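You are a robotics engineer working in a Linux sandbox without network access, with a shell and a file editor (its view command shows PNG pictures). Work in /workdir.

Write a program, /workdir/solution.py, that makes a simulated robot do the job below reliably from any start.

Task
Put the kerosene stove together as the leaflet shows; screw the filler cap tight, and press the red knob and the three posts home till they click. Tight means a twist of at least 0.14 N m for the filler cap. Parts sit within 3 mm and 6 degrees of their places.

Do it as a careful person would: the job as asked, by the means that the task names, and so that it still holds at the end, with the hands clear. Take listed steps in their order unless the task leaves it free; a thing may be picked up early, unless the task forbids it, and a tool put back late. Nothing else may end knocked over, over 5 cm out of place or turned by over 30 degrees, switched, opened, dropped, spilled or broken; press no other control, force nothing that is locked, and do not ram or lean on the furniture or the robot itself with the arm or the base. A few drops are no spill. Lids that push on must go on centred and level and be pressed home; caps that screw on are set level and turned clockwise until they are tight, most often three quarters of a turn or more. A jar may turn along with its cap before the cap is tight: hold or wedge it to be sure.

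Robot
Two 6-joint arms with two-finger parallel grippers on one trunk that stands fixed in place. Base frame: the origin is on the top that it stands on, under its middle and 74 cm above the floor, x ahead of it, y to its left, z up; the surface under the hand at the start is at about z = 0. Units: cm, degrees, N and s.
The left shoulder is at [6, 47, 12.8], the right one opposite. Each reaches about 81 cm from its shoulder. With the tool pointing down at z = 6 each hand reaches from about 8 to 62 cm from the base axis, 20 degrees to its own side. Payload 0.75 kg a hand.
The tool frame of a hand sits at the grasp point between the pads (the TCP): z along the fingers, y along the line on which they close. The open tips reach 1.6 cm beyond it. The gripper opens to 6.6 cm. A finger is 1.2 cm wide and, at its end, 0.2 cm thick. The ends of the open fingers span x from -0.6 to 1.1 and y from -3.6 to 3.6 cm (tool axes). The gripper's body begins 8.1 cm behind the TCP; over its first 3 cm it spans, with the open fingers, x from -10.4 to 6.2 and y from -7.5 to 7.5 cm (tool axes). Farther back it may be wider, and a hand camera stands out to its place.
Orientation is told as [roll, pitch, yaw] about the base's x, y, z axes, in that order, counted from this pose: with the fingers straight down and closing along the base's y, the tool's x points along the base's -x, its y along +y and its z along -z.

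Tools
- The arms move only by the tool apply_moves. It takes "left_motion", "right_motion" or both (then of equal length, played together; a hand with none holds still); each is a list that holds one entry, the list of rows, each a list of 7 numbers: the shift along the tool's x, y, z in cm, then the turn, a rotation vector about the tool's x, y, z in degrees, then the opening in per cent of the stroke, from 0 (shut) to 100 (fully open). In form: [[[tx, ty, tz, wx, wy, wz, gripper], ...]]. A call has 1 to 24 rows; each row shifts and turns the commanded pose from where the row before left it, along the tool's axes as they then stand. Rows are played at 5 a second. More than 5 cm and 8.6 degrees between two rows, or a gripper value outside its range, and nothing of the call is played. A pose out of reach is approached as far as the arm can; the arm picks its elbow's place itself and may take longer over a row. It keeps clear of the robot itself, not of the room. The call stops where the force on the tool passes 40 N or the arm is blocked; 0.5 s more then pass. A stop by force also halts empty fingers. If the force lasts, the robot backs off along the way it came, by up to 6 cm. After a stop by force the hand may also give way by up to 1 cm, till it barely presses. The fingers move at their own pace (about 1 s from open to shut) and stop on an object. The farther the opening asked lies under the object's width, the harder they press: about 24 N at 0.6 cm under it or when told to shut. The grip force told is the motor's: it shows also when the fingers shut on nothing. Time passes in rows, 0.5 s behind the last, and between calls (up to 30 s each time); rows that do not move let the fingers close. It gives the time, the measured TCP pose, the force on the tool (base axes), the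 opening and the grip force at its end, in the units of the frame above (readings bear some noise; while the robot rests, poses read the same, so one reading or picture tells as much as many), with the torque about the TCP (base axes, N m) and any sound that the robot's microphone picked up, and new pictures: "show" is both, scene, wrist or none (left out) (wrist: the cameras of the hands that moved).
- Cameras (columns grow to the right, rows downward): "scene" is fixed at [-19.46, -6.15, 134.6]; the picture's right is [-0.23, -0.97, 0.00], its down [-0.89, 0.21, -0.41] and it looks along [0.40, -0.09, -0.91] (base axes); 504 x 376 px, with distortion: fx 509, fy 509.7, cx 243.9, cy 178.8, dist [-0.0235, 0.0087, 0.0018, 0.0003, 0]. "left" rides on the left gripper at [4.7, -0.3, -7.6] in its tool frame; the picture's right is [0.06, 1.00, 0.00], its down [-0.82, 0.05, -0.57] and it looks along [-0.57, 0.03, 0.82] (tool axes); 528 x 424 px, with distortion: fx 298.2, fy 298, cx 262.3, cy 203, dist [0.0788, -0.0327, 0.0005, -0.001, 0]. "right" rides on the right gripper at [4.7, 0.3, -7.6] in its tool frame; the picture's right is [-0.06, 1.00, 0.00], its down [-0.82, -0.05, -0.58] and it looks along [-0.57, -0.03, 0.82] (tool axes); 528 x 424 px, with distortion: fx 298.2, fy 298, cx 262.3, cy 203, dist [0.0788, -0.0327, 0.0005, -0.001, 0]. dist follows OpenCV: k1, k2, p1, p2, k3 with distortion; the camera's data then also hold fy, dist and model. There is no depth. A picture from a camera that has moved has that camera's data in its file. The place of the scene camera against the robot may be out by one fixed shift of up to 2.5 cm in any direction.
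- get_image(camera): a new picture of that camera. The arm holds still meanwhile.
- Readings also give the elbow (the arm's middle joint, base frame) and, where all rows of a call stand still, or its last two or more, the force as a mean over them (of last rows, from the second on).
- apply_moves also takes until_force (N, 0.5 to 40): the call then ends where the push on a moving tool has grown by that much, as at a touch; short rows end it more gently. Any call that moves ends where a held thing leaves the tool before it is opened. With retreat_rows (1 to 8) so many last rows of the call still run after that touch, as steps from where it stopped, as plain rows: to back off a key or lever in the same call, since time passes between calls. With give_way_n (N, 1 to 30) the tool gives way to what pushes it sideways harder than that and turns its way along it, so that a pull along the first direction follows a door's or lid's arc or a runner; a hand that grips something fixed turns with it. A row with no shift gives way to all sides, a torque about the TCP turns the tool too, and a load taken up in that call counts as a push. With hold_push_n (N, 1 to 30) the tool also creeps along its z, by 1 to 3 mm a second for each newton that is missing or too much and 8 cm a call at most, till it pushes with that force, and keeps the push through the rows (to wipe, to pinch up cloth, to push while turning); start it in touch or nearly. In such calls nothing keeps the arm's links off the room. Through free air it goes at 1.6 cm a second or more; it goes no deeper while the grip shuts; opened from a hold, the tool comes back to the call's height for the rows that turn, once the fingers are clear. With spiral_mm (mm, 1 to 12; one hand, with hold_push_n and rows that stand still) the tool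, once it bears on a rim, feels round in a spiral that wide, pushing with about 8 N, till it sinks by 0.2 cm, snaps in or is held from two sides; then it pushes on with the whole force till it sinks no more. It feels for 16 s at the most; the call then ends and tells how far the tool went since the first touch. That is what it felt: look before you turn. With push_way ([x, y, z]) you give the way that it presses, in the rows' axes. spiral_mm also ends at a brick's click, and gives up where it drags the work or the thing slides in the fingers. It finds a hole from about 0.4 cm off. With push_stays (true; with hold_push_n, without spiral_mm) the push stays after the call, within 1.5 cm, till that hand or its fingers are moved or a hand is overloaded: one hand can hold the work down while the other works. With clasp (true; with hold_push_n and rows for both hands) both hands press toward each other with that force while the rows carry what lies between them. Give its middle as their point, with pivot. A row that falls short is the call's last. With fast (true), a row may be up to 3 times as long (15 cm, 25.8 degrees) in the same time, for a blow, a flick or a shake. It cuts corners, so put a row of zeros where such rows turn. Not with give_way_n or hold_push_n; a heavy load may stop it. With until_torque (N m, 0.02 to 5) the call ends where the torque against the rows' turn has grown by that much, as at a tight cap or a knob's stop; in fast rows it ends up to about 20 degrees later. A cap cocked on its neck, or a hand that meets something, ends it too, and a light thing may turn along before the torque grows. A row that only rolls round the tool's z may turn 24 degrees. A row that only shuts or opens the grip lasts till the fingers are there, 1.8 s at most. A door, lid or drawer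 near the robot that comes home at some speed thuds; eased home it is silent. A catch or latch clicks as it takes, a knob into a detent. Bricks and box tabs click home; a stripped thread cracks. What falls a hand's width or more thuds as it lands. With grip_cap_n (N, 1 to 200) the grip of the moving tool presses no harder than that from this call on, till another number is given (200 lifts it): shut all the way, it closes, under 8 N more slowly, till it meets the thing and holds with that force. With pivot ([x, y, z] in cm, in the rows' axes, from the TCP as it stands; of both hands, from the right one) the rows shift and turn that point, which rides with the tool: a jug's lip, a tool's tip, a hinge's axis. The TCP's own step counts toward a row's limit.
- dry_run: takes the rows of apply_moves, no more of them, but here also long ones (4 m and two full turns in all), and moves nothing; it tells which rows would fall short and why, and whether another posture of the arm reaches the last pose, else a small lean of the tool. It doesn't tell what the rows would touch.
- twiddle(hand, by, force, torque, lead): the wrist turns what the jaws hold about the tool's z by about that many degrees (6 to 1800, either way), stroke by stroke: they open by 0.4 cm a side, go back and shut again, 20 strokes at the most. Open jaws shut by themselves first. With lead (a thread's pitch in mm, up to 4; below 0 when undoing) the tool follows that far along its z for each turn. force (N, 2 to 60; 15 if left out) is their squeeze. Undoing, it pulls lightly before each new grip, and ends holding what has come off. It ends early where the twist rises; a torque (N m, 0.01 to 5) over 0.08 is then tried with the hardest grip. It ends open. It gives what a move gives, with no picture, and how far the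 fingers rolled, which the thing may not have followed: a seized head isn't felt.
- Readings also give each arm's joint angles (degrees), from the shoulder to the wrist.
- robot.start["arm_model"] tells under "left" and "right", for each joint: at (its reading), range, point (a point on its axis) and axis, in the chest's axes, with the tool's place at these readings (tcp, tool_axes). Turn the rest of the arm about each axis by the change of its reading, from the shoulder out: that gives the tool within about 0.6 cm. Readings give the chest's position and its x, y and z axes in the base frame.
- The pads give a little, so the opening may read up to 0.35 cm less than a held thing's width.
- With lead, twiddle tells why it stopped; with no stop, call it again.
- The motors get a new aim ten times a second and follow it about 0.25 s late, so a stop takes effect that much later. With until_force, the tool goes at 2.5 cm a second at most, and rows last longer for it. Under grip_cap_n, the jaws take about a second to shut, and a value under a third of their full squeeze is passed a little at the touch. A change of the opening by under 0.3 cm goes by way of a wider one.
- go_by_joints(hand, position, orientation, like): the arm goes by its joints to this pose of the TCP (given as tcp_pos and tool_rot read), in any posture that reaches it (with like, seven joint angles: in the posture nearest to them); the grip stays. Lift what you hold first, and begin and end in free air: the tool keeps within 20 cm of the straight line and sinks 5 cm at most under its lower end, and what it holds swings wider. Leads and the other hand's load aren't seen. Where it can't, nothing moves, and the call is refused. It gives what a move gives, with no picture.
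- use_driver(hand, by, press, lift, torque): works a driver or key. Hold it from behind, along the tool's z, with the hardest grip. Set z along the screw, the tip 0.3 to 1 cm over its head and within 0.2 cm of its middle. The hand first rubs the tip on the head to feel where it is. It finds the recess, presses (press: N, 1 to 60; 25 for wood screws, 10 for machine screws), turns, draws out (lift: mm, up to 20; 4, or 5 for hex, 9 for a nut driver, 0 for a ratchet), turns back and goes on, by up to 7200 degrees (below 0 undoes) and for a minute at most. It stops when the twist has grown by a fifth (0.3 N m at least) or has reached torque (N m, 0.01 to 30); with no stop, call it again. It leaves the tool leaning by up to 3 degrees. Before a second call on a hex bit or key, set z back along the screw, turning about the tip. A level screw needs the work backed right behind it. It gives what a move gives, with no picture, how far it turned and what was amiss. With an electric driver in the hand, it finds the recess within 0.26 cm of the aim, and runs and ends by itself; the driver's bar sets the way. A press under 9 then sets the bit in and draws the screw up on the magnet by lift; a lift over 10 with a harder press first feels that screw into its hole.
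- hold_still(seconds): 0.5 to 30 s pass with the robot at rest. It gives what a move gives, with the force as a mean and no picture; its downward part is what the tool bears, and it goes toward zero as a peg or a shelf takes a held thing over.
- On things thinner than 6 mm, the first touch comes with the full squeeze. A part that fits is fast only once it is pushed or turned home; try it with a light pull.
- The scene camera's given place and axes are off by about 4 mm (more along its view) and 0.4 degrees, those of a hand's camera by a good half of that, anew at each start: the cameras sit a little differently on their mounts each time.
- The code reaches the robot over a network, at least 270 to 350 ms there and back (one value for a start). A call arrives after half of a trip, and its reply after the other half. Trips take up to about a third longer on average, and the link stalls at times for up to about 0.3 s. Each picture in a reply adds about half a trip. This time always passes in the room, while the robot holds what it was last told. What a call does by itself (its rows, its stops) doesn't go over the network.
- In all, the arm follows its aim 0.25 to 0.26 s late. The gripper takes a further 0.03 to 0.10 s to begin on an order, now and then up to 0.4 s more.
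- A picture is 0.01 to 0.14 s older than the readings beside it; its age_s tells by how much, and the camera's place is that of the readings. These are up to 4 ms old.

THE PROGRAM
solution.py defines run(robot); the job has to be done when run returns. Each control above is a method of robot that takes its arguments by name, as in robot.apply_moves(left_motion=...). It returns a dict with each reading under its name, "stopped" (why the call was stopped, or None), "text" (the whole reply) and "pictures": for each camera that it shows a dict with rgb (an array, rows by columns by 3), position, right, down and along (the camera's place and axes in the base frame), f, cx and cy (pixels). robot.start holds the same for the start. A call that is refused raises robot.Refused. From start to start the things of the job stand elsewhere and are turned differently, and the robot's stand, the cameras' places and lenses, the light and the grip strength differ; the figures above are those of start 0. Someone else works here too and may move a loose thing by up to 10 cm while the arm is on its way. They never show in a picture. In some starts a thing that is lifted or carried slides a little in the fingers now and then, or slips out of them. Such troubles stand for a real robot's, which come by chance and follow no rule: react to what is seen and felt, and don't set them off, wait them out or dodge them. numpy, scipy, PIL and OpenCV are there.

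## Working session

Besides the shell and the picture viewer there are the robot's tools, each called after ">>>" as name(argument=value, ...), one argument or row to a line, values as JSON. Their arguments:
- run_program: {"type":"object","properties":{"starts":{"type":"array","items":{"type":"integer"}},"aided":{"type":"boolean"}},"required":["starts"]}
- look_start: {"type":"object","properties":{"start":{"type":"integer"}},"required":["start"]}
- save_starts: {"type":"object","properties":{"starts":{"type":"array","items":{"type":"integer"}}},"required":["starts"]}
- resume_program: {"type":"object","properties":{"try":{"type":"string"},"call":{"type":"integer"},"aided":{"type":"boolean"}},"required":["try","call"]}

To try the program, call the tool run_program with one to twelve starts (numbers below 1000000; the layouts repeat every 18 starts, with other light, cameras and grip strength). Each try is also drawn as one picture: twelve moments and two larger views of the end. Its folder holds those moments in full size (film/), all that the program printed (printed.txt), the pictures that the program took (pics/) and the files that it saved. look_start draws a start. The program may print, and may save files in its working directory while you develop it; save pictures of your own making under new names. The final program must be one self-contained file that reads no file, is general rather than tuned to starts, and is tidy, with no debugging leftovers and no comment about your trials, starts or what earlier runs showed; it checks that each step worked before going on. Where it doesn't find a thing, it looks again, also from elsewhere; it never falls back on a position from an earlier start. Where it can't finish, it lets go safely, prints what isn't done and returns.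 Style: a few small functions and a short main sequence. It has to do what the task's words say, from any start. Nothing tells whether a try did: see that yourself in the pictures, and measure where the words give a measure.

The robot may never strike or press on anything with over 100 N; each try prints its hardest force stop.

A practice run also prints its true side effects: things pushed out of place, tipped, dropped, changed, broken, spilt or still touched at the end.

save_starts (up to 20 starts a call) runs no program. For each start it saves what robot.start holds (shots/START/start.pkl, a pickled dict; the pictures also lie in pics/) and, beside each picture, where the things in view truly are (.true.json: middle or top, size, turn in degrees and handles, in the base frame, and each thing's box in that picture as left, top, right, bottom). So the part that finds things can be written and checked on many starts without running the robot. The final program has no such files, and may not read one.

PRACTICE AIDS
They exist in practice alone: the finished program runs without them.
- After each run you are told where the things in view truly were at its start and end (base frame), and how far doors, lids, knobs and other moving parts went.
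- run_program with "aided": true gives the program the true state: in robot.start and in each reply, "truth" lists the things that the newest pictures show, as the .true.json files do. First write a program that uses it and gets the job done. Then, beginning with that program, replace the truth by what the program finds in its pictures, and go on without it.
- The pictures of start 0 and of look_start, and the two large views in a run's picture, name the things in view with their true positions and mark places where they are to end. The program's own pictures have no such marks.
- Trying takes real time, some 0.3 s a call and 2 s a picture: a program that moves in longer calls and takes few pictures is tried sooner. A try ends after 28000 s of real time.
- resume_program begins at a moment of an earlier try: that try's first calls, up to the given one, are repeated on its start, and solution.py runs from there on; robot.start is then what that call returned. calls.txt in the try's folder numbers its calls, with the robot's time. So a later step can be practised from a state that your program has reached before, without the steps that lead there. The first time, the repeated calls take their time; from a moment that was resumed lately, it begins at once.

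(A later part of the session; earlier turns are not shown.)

>>> run_program(
  starts=[0,1,2,3,4,5,6,7],
  aided=true,
)

```text
start 0: the program crashed; ended at 732 s after 314 calls; force stops 0; side effects: none; picture: runs/037_start0/film.png
truly, at the start (base frame, cm): stove tank middle [33.0, -18.0, 4.3], turned -90.0 degrees; wick tube middle [22.1, 17.0, 3.1], turned 70.0 degrees; wick tube middle [20.4, 12.3, 3.1], turned 70.0 degrees; wick tube middle [18.7, 7.6, 3.1], turned 70.0 degrees; wick tube middle [17.0, 2.9, 3.1], turned 70.0 degrees; wick tube middle [24.6, 10.8, 3.1], turned 70.0 degrees; wick tube middle [22.9, 6.1, 3.1], turned 70.0 degrees; burner plate middle [48.1, 1.1, 1.0], turned -87.0 degrees; narrow sleeve middle [45.3, 14.3, 3.6], turned 121.0 degrees; wide sleeve middle [40.2, -58.4, 3.6], turned 91.0 degrees; heat shield middle [25.8, -55.5, 3.0], turned 92.0 degrees; flame spreader middle [51.9, -18.4, 1.2], turned 93.0 degrees; pot ring middle [42.7, -40.0, 1.2], turned -84.0 degrees; steel post middle [30.5, 12.4, 7.2], turned 70.0 degrees; steel post middle [28.5, 6.7, 7.2], turned 70.0 degrees; steel post middle [26.5, 1.1, 7.2], turned 70.0 degrees
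truly, at the end (base frame, cm): stove tank middle [33.0, -18.0, 4.3], turned -90.0 degrees; wick tube middle [22.1, 17.0, 3.1], turned 70.0 degrees; wick tube middle [20.4, 12.3, 3.1], turned 70.0 degrees; wick tube middle [18.7, 7.6, 3.1], turned 70.0 degrees; wick tube middle [17.0, 2.9, 3.1], turned 70.0 degrees; wick tube middle [24.6, 10.8, 3.1], turned 70.0 degrees; wick tube middle [22.9, 6.1, 3.1], turned 70.0 degrees; burner plate middle [33.1, -18.0, 9.6], turned -90.0 degrees; narrow sleeve middle [33.0, -18.0, 12.5], turned 139.0 degrees; wide sleeve middle [33.0, -18.0, 12.5], turned 5.0 degrees; heat shield middle [33.1, -18.0, 11.9], turned 165.0 degrees; flame spreader middle [53.8, -15.0, 1.2], turned 84.0 degrees; pot ring middle [42.7, -40.0, 1.2], turned -84.0 degrees; steel post middle [30.5, 12.4, 7.2], turned 70.0 degrees; steel post middle [28.5, 6.7, 7.2], turned 70.0 degrees; steel post middle [26.5, 1.1, 7.2], turned 70.0 degrees
"solution.py", line 1617, in assemble
    locate(job, part)
    ~~~~~~^^^^^^^^^^^
  File "solution.py", line 1594, in locate
    seek(job, part)
    ~~~~^^^^^^^^^^^
  File "solution.py", line 1132, in seek
    found = examine(job, part, spot, radius)
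  File "solution.py", line 1102, in examine
    alike = around(0, range(0, part.symmetry or 1, 10)) + [shape.end_for_end()] * (lies(found) or shape.size()[1] < 2)
                                                          ~~~~~~~~~~~~~~~~~~~~~~^~~~~~~~~~~~~~~~~~~~~~~~~~~~~~~~~~~~~~
TypeError: can't multiply sequence by non-int of type 'numpy.bool'

Traceback (most recent call last):
  File "solution.py", line 1755, in run
    def run(robot): note_run(_main, robot)
                    ~~~~~~~~^^^^^^^^^^^^^^
  File "solution.py", line 1684, in note_run
    note('real', time.time() - t, 'cpu', time.process_time() - c); pickle.dump(_LOG, open('log.pkl', 'wb'))
                                                                   ~~~~~~~~~~~^^^^^^^^^^^^^^^^^^^^^^^^^^^^^
_pickle.PicklingError: Can't pickle <class '<run_path>.Shape'>: import of module '<run_path>' failed

start 1: the program crashed; ended at 830 s after 363 calls; force stops 0; side effects: none; picture: runs/037_start1/film.png
truly, at the start (base frame, cm): stove tank middle [33.0, -28.0, 4.3], turned -90.0 degrees; wick tube middle [15.7, 1.5, 3.1], turned 115.0 degrees; wick tube middle [17.8, -3.1, 3.1], turned 115.0 degrees; wick tube middle [19.9, -7.6, 3.1], turned 115.0 degrees; wick tube middle [22.0, -12.2, 3.1], turned 115.0 degrees; wick tube middle [21.9, -1.2, 3.1], turned 115.0 degrees; wick tube middle [24.0, -5.7, 3.1], turned 115.0 degrees; burner plate middle [42.6, -9.1, 1.0], turned -95.0 degrees; narrow sleeve middle [49.7, 3.8, 3.6], turned 99.0 degrees; wide sleeve middle [49.2, -68.4, 3.6], turned 75.0 degrees; heat shield middle [20.3, -63.5, 3.0], turned 96.0 degrees; flame spreader middle [48.6, -32.9, 1.2], turned 118.0 degrees; pot ring middle [37.4, -49.6, 1.2], turned -88.0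 degrees; steel post middle [25.0, 4.1, 7.2], turned 115.0 degrees; steel post middle [27.5, -1.4, 7.2], turned 115.0 degrees; steel post middle [30.0, -6.8, 7.2], turned 115.0 degrees
truly, at the end (base frame, cm): stove tank middle [33.0, -28.0, 4.3], turned -90.0 degrees; wick tube middle [15.7, 1.5, 3.1], turned 115.0 degrees; wick tube middle [17.8, -3.1, 3.1], turned 115.0 degrees; wick tube middle [19.9, -7.6, 3.1], turned 115.0 degrees; wick tube middle [22.0, -12.2, 3.1], turned 115.0 degrees; wick tube middle [21.9, -1.2, 3.1], turned 115.0 degrees; wick tube middle [24.0, -5.7, 3.1], turned 115.0 degrees; burner plate middle [33.0, -28.0, 9.6], turned -150.0 degrees; narrow sleeve middle [33.1, -28.0, 12.5], turned 119.0 degrees; wide sleeve middle [32.9, -27.9, 12.5], turned 129.0 degrees; heat shield middle [33.0, -28.0, 11.9], turned -164.0 degrees; flame spreader middle [33.0, -28.1, 16.6], turned 52.0 degrees; pot ring middle [37.4, -49.6, 1.2], turned -88.0 degrees; steel post middle [25.0, 4.1, 7.2], turned 115.0 degrees; steel post middle [27.5, -1.4, 7.2], turned 115.0 degrees; steel post middle [30.0, -6.8, 7.2], turned 115.0 degrees
Traceback (most recent call last):
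  File "solution.py", line 1755, in run
    def run(robot): note_run(_main, robot)
                    ~~~~~~~~^^^^^^^^^^^^^^
  File "solution.py", line 1684, in note_run
    note('real', time.time() - t, 'cpu', time.process_time() - c); pickle.dump(_LOG, open('log.pkl', 'wb'))
                                                                   ~~~~~~~~~~~^^^^^^^^^^^^^^^^^^^^^^^^^^^^^
_pickle.PicklingError: Can't pickle <class '<run_path>.Shape'>: import of module '<run_path>' failed

start 2: the program crashed; ended at 815 s after 354 calls; force stops 0; side effects: none; picture: runs/037_start2/film.png
truly, at the start (base frame, cm): stove tank middle [32.2, -23.6, 4.3], turned -89.0 degrees; wick tube middle [18.5, 8.5, 3.1], turned 60.0 degrees; wick tube middle [15.9, 4.2, 3.1], turned 60.0 degrees; wick tube middle [13.4, -0.1, 3.1], turned 60.0 degrees; wick tube middle [10.9, -4.4, 3.1], turned 60.0 degrees; wick tube middle [19.8, 1.9, 3.1], turned 60.0 degrees; wick tube middle [17.3, -2.4, 3.1], turned 60.0 degrees; burner plate middle [40.1, -3.9, 1.0], turned -91.0 degrees; narrow sleeve middle [35.1, 7.4, 3.6], turned 88.0 degrees; wide sleeve middle [53.5, -62.9, 3.6], turned 108.0 degrees; heat shield middle [20.8, -59.2, 3.0], turned 93.0 degrees; flame spreader middle [47.4, -20.0, 1.2], turned 95.0 degrees; pot ring middle [39.5, -45.0, 1.2], turned -90.0 degrees; steel post middle [25.9, 2.4, 7.2], turned 60.0 degrees; steel post middle [22.9, -2.8, 7.2], turned 60.0 degrees; steel post middle [19.8, -8.0, 7.2], turned 60.0 degrees
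truly, at the end (base frame, cm): stove tank middle [32.2, -23.6, 4.3], turned -89.0 degrees; wick tube middle [18.5, 8.5, 3.1], turned 60.0 degrees; wick tube middle [15.9, 4.2, 3.1], turned 60.0 degrees; wick tube middle [13.4, -0.1, 3.1], turned 60.0 degrees; wick tube middle [10.9, -4.4, 3.1], turned 60.0 degrees; wick tube middle [19.8, 1.9, 3.1], turned 60.0 degrees; wick tube middle [17.3, -2.4, 3.1], turned 60.0 degrees; burner plate middle [32.2, -23.6, 9.6], turned -89.0 degrees; narrow sleeve middle [32.2, -23.7, 12.5], turned 137.0 degrees; wide sleeve middle [32.1, -23.6, 12.5], turned 174.0 degrees; heat shield middle [32.2, -23.7, 11.9], turned -150.0 degrees; flame spreader middle [32.1, -23.6, 16.6], turned 25.0 degrees; pot ring middle [39.5, -45.0, 1.2], turned -90.0 degrees; steel post middle [25.9, 2.4, 7.2], turned 60.0 degrees; steel post middle [22.9, -2.8, 7.2], turned 60.0 degrees; steel post middle [19.8, -8.0, 7.2], turned 60.0 degrees
Traceback (most recent call last):
  File "solution.py", line 1755, in run
    def run(robot): note_run(_main, robot)
                    ~~~~~~~~^^^^^^^^^^^^^^
  File "solution.py", line 1684, in note_run
    note('real', time.time() - t, 'cpu', time.process_time() - c); pickle.dump(_LOG, open('log.pkl', 'wb'))
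                                                                   ~~~~~~~~~~~^^^^^^^^^^^^^^^^^^^^^^^^^^^^^
_pickle.PicklingError: Can't pickle <class '<run_path>.Shape'>: import of module '<run_path>' failed

start 3: the program crashed; ended at 650 s after 283 calls; force stops 0; side effects: none; picture: runs/037_start3/film.png
truly, at the start (base frame, cm): stove tank middle [33.0, -18.0, 4.3], turned -90.0 degrees; wick tube middle [24.5, 12.1, 3.1], turned 85.0 degrees; wick tube middle [24.0, 7.1, 3.1], turned 85.0 degrees; wick tube middle [23.6, 2.2, 3.1], turned 85.0 degrees; wick tube middle [23.1, -2.8, 3.1], turned 85.0 degrees; wick tube middle [28.5, 6.7, 3.1], turned 85.0 degrees; wick tube middle [28.0, 1.7, 3.1], turned 85.0 degrees; burner plate middle [45.2, 0.9, 1.0], turned -88.0 degrees; narrow sleeve middle [43.5, 14.3, 3.6], turned 92.0 degrees; wide sleeve middle [42.3, -55.4, 3.6], turned 93.0 degrees; heat shield middle [21.7, -56.7, 3.0], turned 88.0 degrees; flame spreader middle [48.4, -14.0, 1.2], turned 107.0 degrees; pot ring middle [41.5, -39.3, 1.2], turned -91.0 degrees; steel post middle [33.8, 9.8, 7.2], turned 85.0 degrees; steel post middle [33.2, 3.8, 7.2], turned 85.0 degrees; steel post middle [32.7, -2.2, 7.2], turned 85.0 degrees
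truly, at the end (base frame, cm): stove tank middle [33.0, -18.0, 4.3], turned -90.0 degrees; wick tube middle [24.5, 12.1, 3.1], turned 85.0 degrees; wick tube middle [24.0, 7.1, 3.1], turned 85.0 degrees; wick tube middle [23.6, 2.2, 3.1], turned 85.0 degrees; wick tube middle [23.1, -2.8, 3.1], turned 85.0 degrees; wick tube middle [28.5, 6.7, 3.1], turned 85.0 degrees; wick tube middle [28.0, 1.7, 3.1], turned 85.0 degrees; burner plate middle [33.0, -18.1, 9.6], turned -150.0 degrees; narrow sleeve middle [32.7, -16.3, 14.0], turned 78.0 degrees; wide sleeve middle [33.0, -18.0, 12.5], turned 142.0 degrees; heat shield middle [33.0, -18.1, 11.9], turned 163.0 degrees; flame spreader middle [48.4, -14.0, 1.2], turned 107.0 degrees; pot ring middle [41.5, -39.3, 1.2], turned -91.0 degrees; steel post middle [33.8, 9.8, 7.2], turned 85.0 degrees; steel post middle [33.2, 3.8, 7.2], turned 85.0 degrees; steel post middle [32.7, -2.2, 7.2], turned 85.0 degrees
"solution.py", line 1617, in assemble
    locate(job, part)
    ~~~~~~^^^^^^^^^^^
  File "solution.py", line 1594, in locate
    seek(job, part)
    ~~~~^^^^^^^^^^^
  File "solution.py", line 1132, in seek
    found = examine(job, part, spot, radius)
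  File "solution.py", line 1102, in examine
    alike = around(0, range(0, part.symmetry or 1, 10)) + [shape.end_for_end()] * (lies(found) or shape.size()[1] < 2)
                                                          ~~~~~~~~~~~~~~~~~~~~~~^~~~~~~~~~~~~~~~~~~~~~~~~~~~~~~~~~~~~~
TypeError: can't multiply sequence by non-int of type 'numpy.bool'

Traceback (most recent call last):
  File "solution.py", line 1755, in run
    def run(robot): note_run(_main, robot)
                    ~~~~~~~~^^^^^^^^^^^^^^
  File "solution.py", line 1684, in note_run
    note('real', time.time() - t, 'cpu', time.process_time() - c); pickle.dump(_LOG, open('log.pkl', 'wb'))
                                                                   ~~~~~~~~~~~^^^^^^^^^^^^^^^^^^^^^^^^^^^^^
_pickle.PicklingError: Can't pickle <class '<run_path>.Shape'>: import of module '<run_path>' failed

start 4: the program crashed; ended at 853 s after 380 calls; force stops 0; side effects: none; picture: runs/037_start4/film.png
truly, at the start (base frame, cm): stove tank middle [33.0, -18.0, 4.3], turned -90.0 degrees; burner plate middle [39.6, 0.9, 1.0], turned -89.0 degrees; narrow sleeve middle [39.7, 13.3, 3.6], turned 83.0 degrees; wide sleeve middle [43.5, -58.7, 3.6], turned 79.0 degrees; heat shield middle [27.3, -56.7, 3.0], turned 99.0 degrees; flame spreader middle [48.4, -22.3, 1.2], turned 82.0 degrees; pot ring middle [38.7, -39.4, 1.2], turned -90.0 degrees; steel post middle [25.3, 8.9, 7.2], turned 65.0 degrees; steel post middle [22.8, 3.5, 7.2], turned 65.0 degrees; steel post middle [20.2, -1.9, 7.2], turned 65.0 degrees; filler cap middle [18.6, -24.0, 0.9], turned 65.0 degrees; wick knob middle [24.0, -31.4, 1.0], turned 110.0 degrees; cinnamon cup middle [40.7, 47.5, 2.0], turned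 90.0 degrees; coriander cup middle [32.3, 47.2, 2.0], turned 90.0 degrees; cardamom cup middle [32.7, 39.2, 2.0], turned 90.0 degrees; cup lid middle [41.0, 39.3, 0.6], turned 90.0 degrees
truly, at the end (base frame, cm): stove tank middle [33.0, -18.0, 4.3], turned -90.0 degrees; wick tube middle [17.4, 14.3, 3.1], turned 65.0 degrees; wick tube middle [15.3, 9.8, 3.1], turned 65.0 degrees; wick tube middle [13.1, 5.3, 3.1], turned 65.0 degrees; wick tube middle [19.3, 7.9, 3.1], turned 65.0 degrees; wick tube middle [17.2, 3.3, 3.1], turned 65.0 degrees; burner plate middle [33.0, -18.1, 9.6], turned -90.0 degrees; narrow sleeve middle [33.5, -17.1, 13.3], turned 102.0 degrees; wide sleeve middle [33.1, -17.9, 12.5], turned 0.0 degrees; heat shield middle [33.0, -18.1, 11.9], turned 173.0 degrees; flame spreader middle [48.4, -22.3, 1.2], turned 82.0 degrees; pot ring middle [38.7, -39.4, 1.2], turned -90.0 degrees; steel post middle [25.3, 8.9, 7.2], turned 65.0 degrees; steel post middle [22.8, 3.5, 7.2], turned 65.0 degrees; steel post middle [20.2, -1.9, 7.2], turned 65.0 degrees; filler cap middle [18.6, -24.0, 0.9], turned 65.0 degrees
"solution.py", line 1617, in assemble
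    locate(job, part)
    ~~~~~~^^^^^^^^^^^
  File "solution.py", line 1594, in locate
    seek(job, part)
    ~~~~^^^^^^^^^^^
  File "solution.py", line 1132, in seek
    found = examine(job, part, spot, radius)
  File "solution.py", line 1102, in examine
    alike = around(0, range(0, part.symmetry or 1, 10)) + [shape.end_for_end()] * (lies(found) or shape.size()[1] < 2)
                                                          ~~~~~~~~~~~~~~~~~~~~~~^~~~~~~~~~~~~~~~~~~~~~~~~~~~~~~~~~~~~~
TypeError: can't multiply sequence by non-int of type 'numpy.bool'

Traceback (most recent call last):
  File "solution.py", line 1755, in run
    def run(robot): note_run(_main, robot)
                    ~~~~~~~~^^^^^^^^^^^^^^
  File "solution.py", line 1684, in note_run
    note('real', time.time() - t, 'cpu', time.process_time() - c); pickle.dump(_LOG, open('log.pkl', 'wb'))
                                                                   ~~~~~~~~~~~^^^^^^^^^^^^^^^^^^^^^^^^^^^^^
_pickle.PicklingError: Can't pickle <class '<run_path>.Shape'>: import of module '<run_path>' failed

start 5: the program crashed; ended at 827 s after 346 calls; force stops 0; side effects: none; picture: runs/037_start5/film.png
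truly, at the start (base frame, cm): stove tank middle [31.5, -18.6, 4.3], turned -88.0 degrees; wick tube middle [19.3, 16.5, 3.1], turned 72.0 degrees; wick tube middle [17.7, 11.7, 3.1], turned 72.0 degrees; wick tube middle [16.1, 7.0, 3.1], turned 72.0 degrees; wick tube middle [14.5, 2.2, 3.1], turned 72.0 degrees; wick tube middle [21.9, 10.3, 3.1], turned 72.0 degrees; wick tube middle [20.4, 5.5, 3.1], turned 72.0 degrees; burner plate middle [43.9, 1.3, 1.0], turned -93.0 degrees; narrow sleeve middle [44.7, 15.9, 3.6], turned 78.0 degrees; wide sleeve middle [40.0, -57.9, 3.6], turned 104.0 degrees; heat shield middle [21.9, -56.8, 3.0], turned 101.0 degrees; flame spreader middle [49.3, -20.5, 1.2], turned 113.0 degrees; pot ring middle [42.3, -40.8, 1.2], turned -90.0 degrees; steel post middle [27.8, 12.0, 7.2], turned 72.0 degrees; steel post middle [25.9, 6.3, 7.2], turned 72.0 degrees; steel post middle [24.0, 0.6, 7.2], turned 72.0 degrees
truly, at the end (base frame, cm): stove tank middle [31.5, -18.6, 4.3], turned -88.0 degrees; wick tube middle [19.3, 16.5, 3.1], turned 72.0 degrees; wick tube middle [17.7, 11.7, 3.1], turned 72.0 degrees; wick tube middle [16.1, 7.0, 3.1], turned 72.0 degrees; wick tube middle [14.5, 2.2, 3.1], turned 72.0 degrees; wick tube middle [21.9, 10.3, 3.1], turned 72.0 degrees; wick tube middle [20.4, 5.5, 3.1], turned 72.0 degrees; burner plate middle [31.5, -18.7, 9.6], turned -90.0 degrees; narrow sleeve middle [44.7, 15.9, 3.6], turned 78.0 degrees; wide sleeve middle [48.9, -30.0, 4.6], turned 54.0 degrees; heat shield middle [31.5, -18.6, 11.9], turned -165.0 degrees; flame spreader middle [49.3, -20.4, 1.2], turned 112.0 degrees; pot ring middle [42.3, -40.8, 1.2], turned -90.0 degrees; steel post middle [27.8,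 12.0, 7.2], turned 72.0 degrees; steel post middle [25.9, 6.3, 7.2], turned 72.0 degrees; steel post middle [24.0, 0.6, 7.2], turned 72.0 degrees
"solution.py", line 1617, in assemble
    locate(job, part)
    ~~~~~~^^^^^^^^^^^
  File "solution.py", line 1594, in locate
    seek(job, part)
    ~~~~^^^^^^^^^^^
  File "solution.py", line 1132, in seek
    found = examine(job, part, spot, radius)
  File "solution.py", line 1102, in examine
    alike = around(0, range(0, part.symmetry or 1, 10)) + [shape.end_for_end()] * (lies(found) or shape.size()[1] < 2)
                                                          ~~~~~~~~~~~~~~~~~~~~~~^~~~~~~~~~~~~~~~~~~~~~~~~~~~~~~~~~~~~~
TypeError: can't multiply sequence by non-int of type 'numpy.bool'

Traceback (most recent call last):
  File "solution.py", line 1755, in run
    def run(robot): note_run(_main, robot)
                    ~~~~~~~~^^^^^^^^^^^^^^
  File "solution.py", line 1684, in note_run
    note('real', time.time() - t, 'cpu', time.process_time() - c); pickle.dump(_LOG, open('log.pkl', 'wb'))
                                                                   ~~~~~~~~~~~^^^^^^^^^^^^^^^^^^^^^^^^^^^^^
_pickle.PicklingError: Can't pickle <class '<run_path>.Shape'>: import of module '<run_path>' failed

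start 6: the program crashed; ended at 825 s after 337 calls; force stops 0; side effects: none; picture: runs/037_start6/film.png
truly, at the start (base frame, cm): stove tank middle [33.0, -28.0, 4.3], turned -90.0 degrees; wick tube middle [17.7, -9.1, 3.1], turned 93.0 degrees; wick tube middle [18.0, -14.1, 3.1], turned 93.0 degrees; wick tube middle [21.9, -3.9, 3.1], turned 93.0 degrees; wick tube middle [22.2, -8.9, 3.1], turned 93.0 degrees; burner plate middle [42.1, -9.7, 1.0], turned -83.0 degrees; narrow sleeve middle [34.9, 6.4, 3.6], turned 82.0 degrees; wide sleeve middle [36.7, -67.1, 3.6], turned 83.0 degrees; heat shield middle [20.7, -63.9, 3.0], turned 90.0 degrees; flame spreader middle [48.7, -25.8, 1.2], turned 88.0 degrees; pot ring middle [40.9, -49.7, 1.2], turned -91.0 degrees; steel post middle [26.7, -0.2, 7.2], turned 93.0 degrees; steel post middle [27.1, -6.1, 7.2], turned 93.0 degrees; steel post middle [27.4, -12.1, 7.2], turned 93.0 degrees; filler cap middle [14.6, -35.6, 0.9], turned 62.0 degrees; wick knob middle [23.5, -51.6, 1.0], turned 110.0 degrees
truly, at the end (base frame, cm): stove tank middle [33.0, -28.0, 4.3], turned -90.0 degrees; wick tube middle [17.4, -4.2, 3.1], turned 93.0 degrees; wick tube middle [17.7, -9.1, 3.1], turned 93.0 degrees; wick tube middle [18.0, -14.1, 3.1], turned 93.0 degrees; wick tube middle [21.9, -3.9, 3.1], turned 93.0 degrees; wick tube middle [22.2, -8.9, 3.1], turned 93.0 degrees; burner plate middle [32.9, -28.0, 9.6], turned -150.0 degrees; narrow sleeve middle [36.6, -8.7, 2.4], turned 164.0 degrees; wide sleeve middle [33.0, -28.1, 12.5], turned 120.0 degrees; heat shield middle [51.7, -30.2, 6.0], turned 35.0 degrees; flame spreader middle [48.7, -25.6, 1.2], turned 89.0 degrees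; pot ring middle [40.9, -49.7, 1.2], turned -91.0 degrees; steel post middle [26.7, -0.2, 7.2], turned 93.0 degrees; steel post middle [27.1, -6.1, 7.2], turned 93.0 degrees; steel post middle [27.4, -12.1, 7.2], turned 93.0 degrees; filler cap middle [14.6, -35.6, 0.9], turned 62.0 degrees
"solution.py", line 1617, in assemble
    locate(job, part)
    ~~~~~~^^^^^^^^^^^
  File "solution.py", line 1594, in locate
    seek(job, part)
    ~~~~^^^^^^^^^^^
  File "solution.py", line 1132, in seek
    found = examine(job, part, spot, radius)
  File "solution.py", line 1102, in examine
    alike = around(0, range(0, part.symmetry or 1, 10)) + [shape.end_for_end()] * (lies(found) or shape.size()[1] < 2)
                                                          ~~~~~~~~~~~~~~~~~~~~~~^~~~~~~~~~~~~~~~~~~~~~~~~~~~~~~~~~~~~~
TypeError: can't multiply sequence by non-int of type 'numpy.bool'

Traceback (most recent call last):
  File "solution.py", line 1755, in run
    def run(robot): note_run(_main, robot)
                    ~~~~~~~~^^^^^^^^^^^^^^
  File "solution.py", line 1684, in note_run
    note('real', time.time() - t, 'cpu', time.process_time() - c); pickle.dump(_LOG, open('log.pkl', 'wb'))
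                                                                   ~~~~~~~~~~~^^^^^^^^^^^^^^^^^^^^^^^^^^^^^
_pickle.PicklingError: Can't pickle <class '<run_path>.Shape'>: import of module '<run_path>' failed

start 7: the program crashed; ended at 626 s after 271 calls; force stops 0; side effects: none; picture: runs/037_start7/film.png
truly, at the start (base frame, cm): stove tank middle [34.1, -18.3, 4.3], turned -91.0 degrees; wick tube middle [18.7, 15.2, 3.1], turned 68.0 degrees; wick tube middle [16.8, 10.6, 3.1], turned 68.0 degrees; wick tube middle [15.0, 5.9, 3.1], turned 68.0 degrees; wick tube middle [13.1, 1.3, 3.1], turned 68.0 degrees; wick tube middle [21.0, 8.9, 3.1], turned 68.0 degrees; wick tube middle [19.1, 4.3, 3.1], turned 68.0 degrees; burner plate middle [42.8, 0.9, 1.0], turned -97.0 degrees; narrow sleeve middle [40.6, 16.7, 3.6], turned 107.0 degrees; wide sleeve middle [38.1, -57.5, 3.6], turned 68.0 degrees; heat shield middle [22.2, -54.9, 3.0], turned 68.0 degrees; flame spreader middle [49.4, -22.5, 1.2], turned 101.0 degrees; pot ring middle [39.5, -40.0, 1.2], turned -90.0 degrees; steel post middle [26.9, 10.3, 7.2], turned 68.0 degrees; steel post middle [24.7, 4.7, 7.2], turned 68.0 degrees; steel post middle [22.5, -0.8, 7.2], turned 68.0 degrees
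truly, at the end (base frame, cm): stove tank middle [34.1, -18.3, 4.3], turned -91.0 degrees; wick tube middle [18.7, 15.2, 3.1], turned 68.0 degrees; wick tube middle [16.8, 10.6, 3.1], turned 68.0 degrees; wick tube middle [15.0, 5.9, 3.1], turned 68.0 degrees; wick tube middle [13.1, 1.3, 3.1], turned 68.0 degrees; wick tube middle [21.0, 8.9, 3.1], turned 68.0 degrees; wick tube middle [19.1, 4.3, 3.1], turned 68.0 degrees; burner plate middle [35.6, -20.9, 9.1], turned -152.0 degrees; narrow sleeve middle [40.6, 16.7, 3.6], turned 107.0 degrees; wide sleeve middle [48.1, -40.5, 3.9], turned -115.0 degrees; heat shield middle [36.0, -21.6, 11.3], turned 143.0 degrees; flame spreader middle [49.4, -22.5, 1.2], turned 101.0 degrees; pot ring middle [39.5, -40.0, 1.2], turned -90.0 degrees; steel post middle [26.9, 10.3, 7.2], turned 68.0 degrees; steel post middle [24.7, 4.7, 7.2], turned 68.0 degrees; steel post middle [22.5, -0.8, 7.2], turned 68.0 degrees
"solution.py", line 1617, in assemble
    locate(job, part)
    ~~~~~~^^^^^^^^^^^
  File "solution.py", line 1594, in locate
    seek(job, part)
    ~~~~^^^^^^^^^^^
  File "solution.py", line 1132, in seek
    found = examine(job, part, spot, radius)
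  File "solution.py", line 1102, in examine
    alike = around(0, range(0, part.symmetry or 1, 10)) + [shape.end_for_end()] * (lies(found) or shape.size()[1] < 2)
                                                          ~~~~~~~~~~~~~~~~~~~~~~^~~~~~~~~~~~~~~~~~~~~~~~~~~~~~~~~~~~~~
TypeError: can't multiply sequence by non-int of type 'numpy.bool'

Traceback (most recent call last):
  File "solution.py", line 1755, in run
    def run(robot): note_run(_main, robot)
                    ~~~~~~~~^^^^^^^^^^^^^^
  File "solution.py", line 1684, in note_run
    note('real', time.time() - t, 'cpu', time.process_time() - c); pickle.dump(_LOG, open('log.pkl', 'wb'))
                                                                   ~~~~~~~~~~~^^^^^^^^^^^^^^^^^^^^^^^^^^^^^
_pickle.PicklingError: Can't pickle <class '<run_path>.Shape'>: import of module '<run_path>' failed
```

```bash
cd /workdir; for s in 0 1 2 3 4 5 6 7; do echo == $s; grep -E "DROP|examined|TROUBLE|DONE|GAVE|grasp" -A1 runs/037_start$s/log.txt | grep -E "DROP|examined|TROUBLE|DONE|GAVE|truth" | grep -v "on purpose" | cut -c1-170; done
```

```text
== 0
[72 150] DROP plate 0.37 [43.25 -3.27  7.62] 0.6
[89 182] examined [43.25 -3.27  0.  ] (array([43.95, -2.23,  1.14]), 0, np.float64(0.5363103408182719), 2591)
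[89 182] truth [('burner plate', 44.7, -3.2, 1.0, 0, -89.0)]
[123 275] DONE plate 1
[131 299] DROP shield 0.36 [ 33.59 -45.62  10.08] 0.18
[141 317] examined [ 33.59 -45.62   0.  ] (array([ 29.77, -42.66,   3.33]), 2, np.float64(0.5129382620127865), 694)
[141 317] truth [('heat shield', 29.7, -43.4, 3.2, 2, 129.0)]
[165 377] DONE shield 1
[175 410] DROP wide sleeve 1.05 [ 32.71 -17.34  16.18] 0.19
[191 443] examined [ 32.71 -17.34  10.6 ] (array([ 32.62, -17.3 ,  12.52]), 0, np.float64(0.6824898787916097), 1154)
[191 443] truth [('wide sleeve', 33.0, -18.0, 12.5, 0, 5.0)]
[194 462] DONE wide sleeve 1
[240 568] DROP narrow sleeve 0.22 [40.47 -2.37  1.95] 0.9
[258 606] examined [40.47 -2.37  0.  ] (array([41.23, -0.4 ,  3.52]), 0, np.float64(0.5550833445177277), 796)
[258 606] truth [('narrow sleeve', 42.0, -1.3, 3.6, 0, 152.0)]
[288 672] DONE narrow sleeve 1
[296 695] DROP spreader 0.51 [ 43.09 -15.63  16.19] 0.82
    assemble(job, part); note('DONE', part.name, part.failures)
== 1
[71 144] DROP plate 0.35 [ 39.94 -15.54   8.24] 0.78
[88 178] examined [ 39.94 -15.54   0.  ] (array([ 40.37, -13.76,   1.12]), 1, np.float64(0.5387185700402823), 2357)
[88 178] truth [('burner plate', 41.0, -13.3, 1.0, 0, -107.0)]
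[122 269] DONE plate 1
[130 293] DROP shield 0.28 [ 28.97 -56.94   6.19] 0.14
[141 312] examined [ 28.97 -56.94   0.  ] (array([ 28.38, -58.04,   4.09]), 12, np.float64(0.6073818533394431), 712)
[141 312] truth [('heat shield', 29.4, -57.7, 4.2, 12, 120.0)]
[174 384] DONE shield 1
[183 412] DROP wide sleeve 0.54 [ 42.7  -43.93   5.04] 0.44
[200 448] examined [ 42.7  -43.93   0.3 ] (array([ 43.22, -47.17,   3.81]), 0, np.float64(0.6154856893876443), 1301)
[200 448] truth [('wide sleeve', 44.2, -46.7, 3.9, 0, 33.0)]
[225 517] DONE wide sleeve 1
[266 615] DROP narrow sleeve 0.3 [39.08 -4.63  3.99] 1.05
[283 649] examined [39.08 -4.63  0.  ] (array([39.02, -2.92,  3.69]), 0, np.float64(0.5279807736348566), 784)
[283 649] truth [('narrow sleeve', 39.6, -2.4, 3.6, 0, 72.0)]
[314 716] DONE narrow sleeve 1
[322 739] DROP spreader 0.5 [ 42.76 -30.48  17.23] 0.63
[339 773] examined [ 42.76 -30.48   0.  ] (array([ 51.81, -31.87,   1.63]), 20, np.float64(0.5721338425887899), 641)
[339 773] truth [('flame spreader', 52.6, -31.4, 1.7, 19, 116.0)]
[363 830] DONE spreader 1
== 2
[71 150] DROP plate 0.21 [39.21 -7.74  7.01] 1.03
[88 186] examined [39.21 -7.74  0.  ] (array([39.1 , -7.23,  1.16]), 1, np.float64(0.5412104744447703), 2597)
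[88 186] truth [('burner plate', 39.2, -6.5, 1.0, 0, -98.0)]
[126 283] DONE plate 1
[134 309] DROP shield 0.53 [ 33.9  -42.66   7.06] 0.32
[148 339] examined [ 33.9  -42.66   0.  ] (array([ 31.47, -44.71,   4.2 ]), 13, np.float64(0.5905677861221362), 1040)
[148 339] truth [('heat shield', 32.2, -44.1, 4.2, 12, 154.0)]
[175 408] DONE shield 1
[184 439] DROP wide sleeve 0.82 [ 38.17 -30.51  17.02] 0.28
[200 472] examined [ 38.17 -30.51   4.9 ] (array([ 45.51, -29.92,   5.54]), 38, np.float64(0.5968893805288574), 1242)
[200 472] truth [('wide sleeve', 46.0, -29.1, 5.6, 37, 21.0)]
[242 568] DONE wide sleeve 1
[252 599] DROP narrow sleeve 0.91 [ 32.59 -23.11  20.14] 0.36
[268 631] examined [ 32.59 -23.11  10.6 ] (array([ 33.55, -20.76,  19.67]), 1, np.float64(0.5797125294371931), 808)
[268 631] truth [('narrow sleeve', 33.7, -20.1, 19.7, 0, 50.0)]
[300 698] DONE narrow sleeve 1
[309 726] DROP spreader 0.94 [ 32.62 -23.89  19.25] 0.34
[325 757] examined [ 32.62 -23.89  10.6 ] (array([ 33.94, -23.38,  17.31]), 0, np.float64(0.5340890504255396), 687)
[325 757] truth [('flame spreader', 34.2, -22.6, 17.3, 0, 43.0)]
[354 814] DONE spreader 1
== 3
[72 147] DROP plate 0.69 [ 39.44 -10.02  12.7 ] 0.43
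[89 178] examined [ 39.44 -10.02   0.  ] (array([40.51, -7.83,  4.75]), 36, np.float64(0.4758866503087403), 2422)
[89 178] truth [('burner plate', 39.6, -7.3, 4.6, 36, -125.0)]
[126 275] DONE plate 1
[134 299] DROP shield 0.45 [ 35.26 -41.71   6.13] 0.11
[144 316] examined [ 35.26 -41.71   0.3 ] (array([ 34.87, -44.6 ,   3.39]), 3, np.float64(0.5377345267592812), 701)
[144 316] truth [('heat shield', 34.4, -44.2, 3.3, 2, 122.0)]
[168 374] DONE shield 1
[176 399] DROP wide sleeve 0.44 [ 42.28 -37.41   5.67] 0.36
[193 435] examined [ 42.28 -37.41   0.  ] (array([ 44.78, -39.57,   4.62]), 16, np.float64(0.6214900166190199), 1404)
[193 435] truth [('wide sleeve', 44.2, -39.1, 4.7, 15, 60.0)]
[219 503] DONE wide sleeve 1
[267 620] DROP narrow sleeve 1.04 [ 33.73 -18.51  17.61] 0.3
    assemble(job, part); note('DONE', part.name, part.failures)
== 4
[71 139] DROP plate 0.33 [38.36 -2.38  7.29] 0.86
[88 172] examined [38.36 -2.38  0.  ] (array([38.4 , -1.27,  1.15]), 1, np.float64(0.5383087148739395), 2496)
[88 172] truth [('burner plate', 39.1, -1.7, 1.0, 0, -90.0)]
[95 219] TROUBLE the plate has left the fingers
[112 252] examined [38.21 -1.04  0.  ] (array([38.26, -1.2 ,  1.17]), 1, np.float64(0.548475520080394), 2539)
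[112 252] truth [('burner plate', 38.9, -1.6, 1.0, 0, -92.0)]
[152 349] DONE plate 2
[160 373] DROP shield 0.57 [ 37.08 -34.08   8.17] 0.01
[178 413] examined [ 37.08 -34.08   0.  ] (array([ 36.09, -34.23,   3.46]), 1, np.float64(0.5618421566194552), 1408)
[178 413] truth [('heat shield', 36.4, -34.7, 3.3, 0, 143.0)]
[215 496] DONE shield 1
[225 527] DROP wide sleeve 1.03 [ 32.56 -17.8   16.19] 0.42
[241 560] examined [ 32.56 -17.8   10.6 ] (array([ 32.56, -17.78,  12.55]), 0, np.float64(0.6920651658349414), 1148)
[241 560] truth [('wide sleeve', 33.0, -18.2, 12.5, 0, 0.0)]
[244 577] DONE wide sleeve 1
[291 688] DROP narrow sleeve 0.99 [ 32.51 -17.76  17.55] 0.05
[307 718] examined [ 32.51 -17.76  10.6 ] (array([ 32.59, -17.5 ,  12.53]), 2, np.float64(0.27746834624660455), 614)
[307 718] truth [('narrow sleeve', 33.5, -17.1, 13.3, 17, 102.0)]
    assemble(job, part); note('DONE', part.name, part.failures)
== 5
[66 131] TROUBLE the plate is not where it was
[82 164] examined [44.65  0.03  0.  ] (array([36.1 , -1.51,  0.96]), 1, np.float64(0.32009811639976626), 2436)
[82 164] truth [('burner plate', 34.7, -0.6, 1.0, 0, -92.0)]
[126 281] examined [35.48 -1.52  0.  ] (array([35.38, -1.61,  1.21]), 1, np.float64(0.49467881146826176), 2483)
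[126 281] truth [('burner plate', 34.7, -0.6, 1.0, 0, -92.0)]
[134 326] DROP plate 0.75 [ 33.37 -15.45  11.09] 0.08
[151 359] examined [ 33.37 -15.45   4.9 ] (array([ 33.8 , -12.75,   7.85]), 19, np.float64(0.46491415002787667), 2599)
[151 359] truth [('burner plate', 33.2, -11.8, 7.7, 19, -132.0)]
[178 442] DONE plate 2
[185 462] TROUBLE the shield has left the fingers
[195 476] examined [ 21.5 -57.4   0. ] (array([ 21.39, -58.04,   2.98]), 1, np.float64(0.62771658771246), 360)
[195 476] truth [('heat shield', 21.8, -57.4, 3.0, 0, 102.0)]
[205 517] DROP shield 0.95 [ 31.95 -19.66  13.82] 0.42
[222 550] examined [ 31.95 -19.66  10.6 ] (array([ 33.71, -25.86,  10.96]), 35, np.float64(0.5481509951269182), 1113)
[222 550] truth [('heat shield', 33.5, -24.8, 10.9, 35, -177.0)]
[248 618] DONE shield 2
[257 646] DROP wide sleeve 0.76 [ 38.95 -28.61  17.68] 0.17
[273 677] examined [ 38.95 -28.61   0.  ] (array([ 31.77, -19.93,  12.23]), 5, np.float64(0.27613803606483117), 644)
[273 677] truth [('wide sleeve', 48.9, -30.0, 4.6, 90, 54.0)]
    assemble(job, part); note('DONE', part.name, part.failures)
== 6
[69 138] TROUBLE the fingers missed the plate
[75 147] TROUBLE the plate is not where it was
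[91 181] examined [41.68 -9.28  0.  ] (array([ 47.09, -16.08,   1.11]), 0, np.float64(0.5865564580878089), 2265)
[91 181] truth [('burner plate', 47.5, -16.5, 1.0, 0, -106.0)]
[99 232] DROP plate 0.64 [ 37.99 -23.67  10.76] 0.17
[116 264] examined [ 37.99 -23.67   4.9 ] (array([ 44.18, -19.75,   4.13]), 29, np.float64(0.5172230830350469), 2496)
[116 264] truth [('burner plate', 44.6, -20.1, 3.9, 29, -101.0)]
[149 358] DONE plate 3
[158 387] DROP shield 0.91 [ 33.8  -29.92  13.99] 0.27
[176 427] examined [ 33.8  -29.92   8.85] (array([ 32.48, -28.01,  12.66]), 4, np.float64(0.2920029388055074), 1382)
[176 427] truth [('heat shield', 51.7, -30.2, 6.0, 90, 35.0)]
[224 540] examined [ 32.61 -28.39   8.85] (array([ 32.48, -28.09,  12.68]), 4, np.float64(0.2770352298203627), 1415)
[224 540] truth [('heat shield', 51.7, -30.2, 6.0, 90, 35.0)]
[232 569] TROUBLE the fingers missed the shield
[242 593] TROUBLE the fingers missed the shield
[252 618] TROUBLE the fingers missed the shield
[252 618] GAVE UP shield the fingers missed the shield
[264 651] DROP wide sleeve 0.59 [ 39.39 -41.01  20.59] 18.27
[282 692] examined [ 39.39 -41.01   0.3 ] (array([ 36.24, -41.09,   7.34]), 19, np.float64(0.7049896620193916), 1039)
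[282 692] truth [('wide sleeve', 36.4, -41.5, 7.3, 19, 140.0)]
[314 770] DONE wide sleeve 1
[323 796] DROP narrow sleeve 0.33 [37.89 -5.39  4.18] 0.77
    assemble(job, part); note('DONE', part.name, part.failures)
== 7
[71 146] DROP plate 0.55 [38.98 -8.22  9.77] 0.47
[88 179] examined [38.98 -8.22  0.  ] (array([40.14, -5.14,  4.22]), 31, np.float64(0.4344159462385015), 2540)
[88 179] truth [('burner plate', 40.5, -5.2, 4.0, 31, -123.0)]
[119 269] DONE plate 1
[127 292] DROP shield 0.31 [ 29.84 -48.43  10.21] 0.42
[142 319] examined [ 29.84 -48.43   0.  ] (array([ 28.18, -48.6 ,   3.24]), 2, np.float64(0.5553540293731142), 731)
[142 319] truth [('heat shield', 28.5, -48.7, 3.2, 2, 87.0)]
[172 390] DONE shield 1
[181 418] DROP wide sleeve 0.84 [ 38.66 -23.98  17.9 ] 0.21
[197 450] examined [ 38.66 -23.98   4.9 ] (array([ 45.34, -29.28,   5.54]), 43, np.float64(0.3160320772877554), 1118)
[197 450] truth [('wide sleeve', 48.1, -40.5, 3.9, 176, -115.0)]
    assemble(job, part); note('DONE', part.name, part.failures)
```

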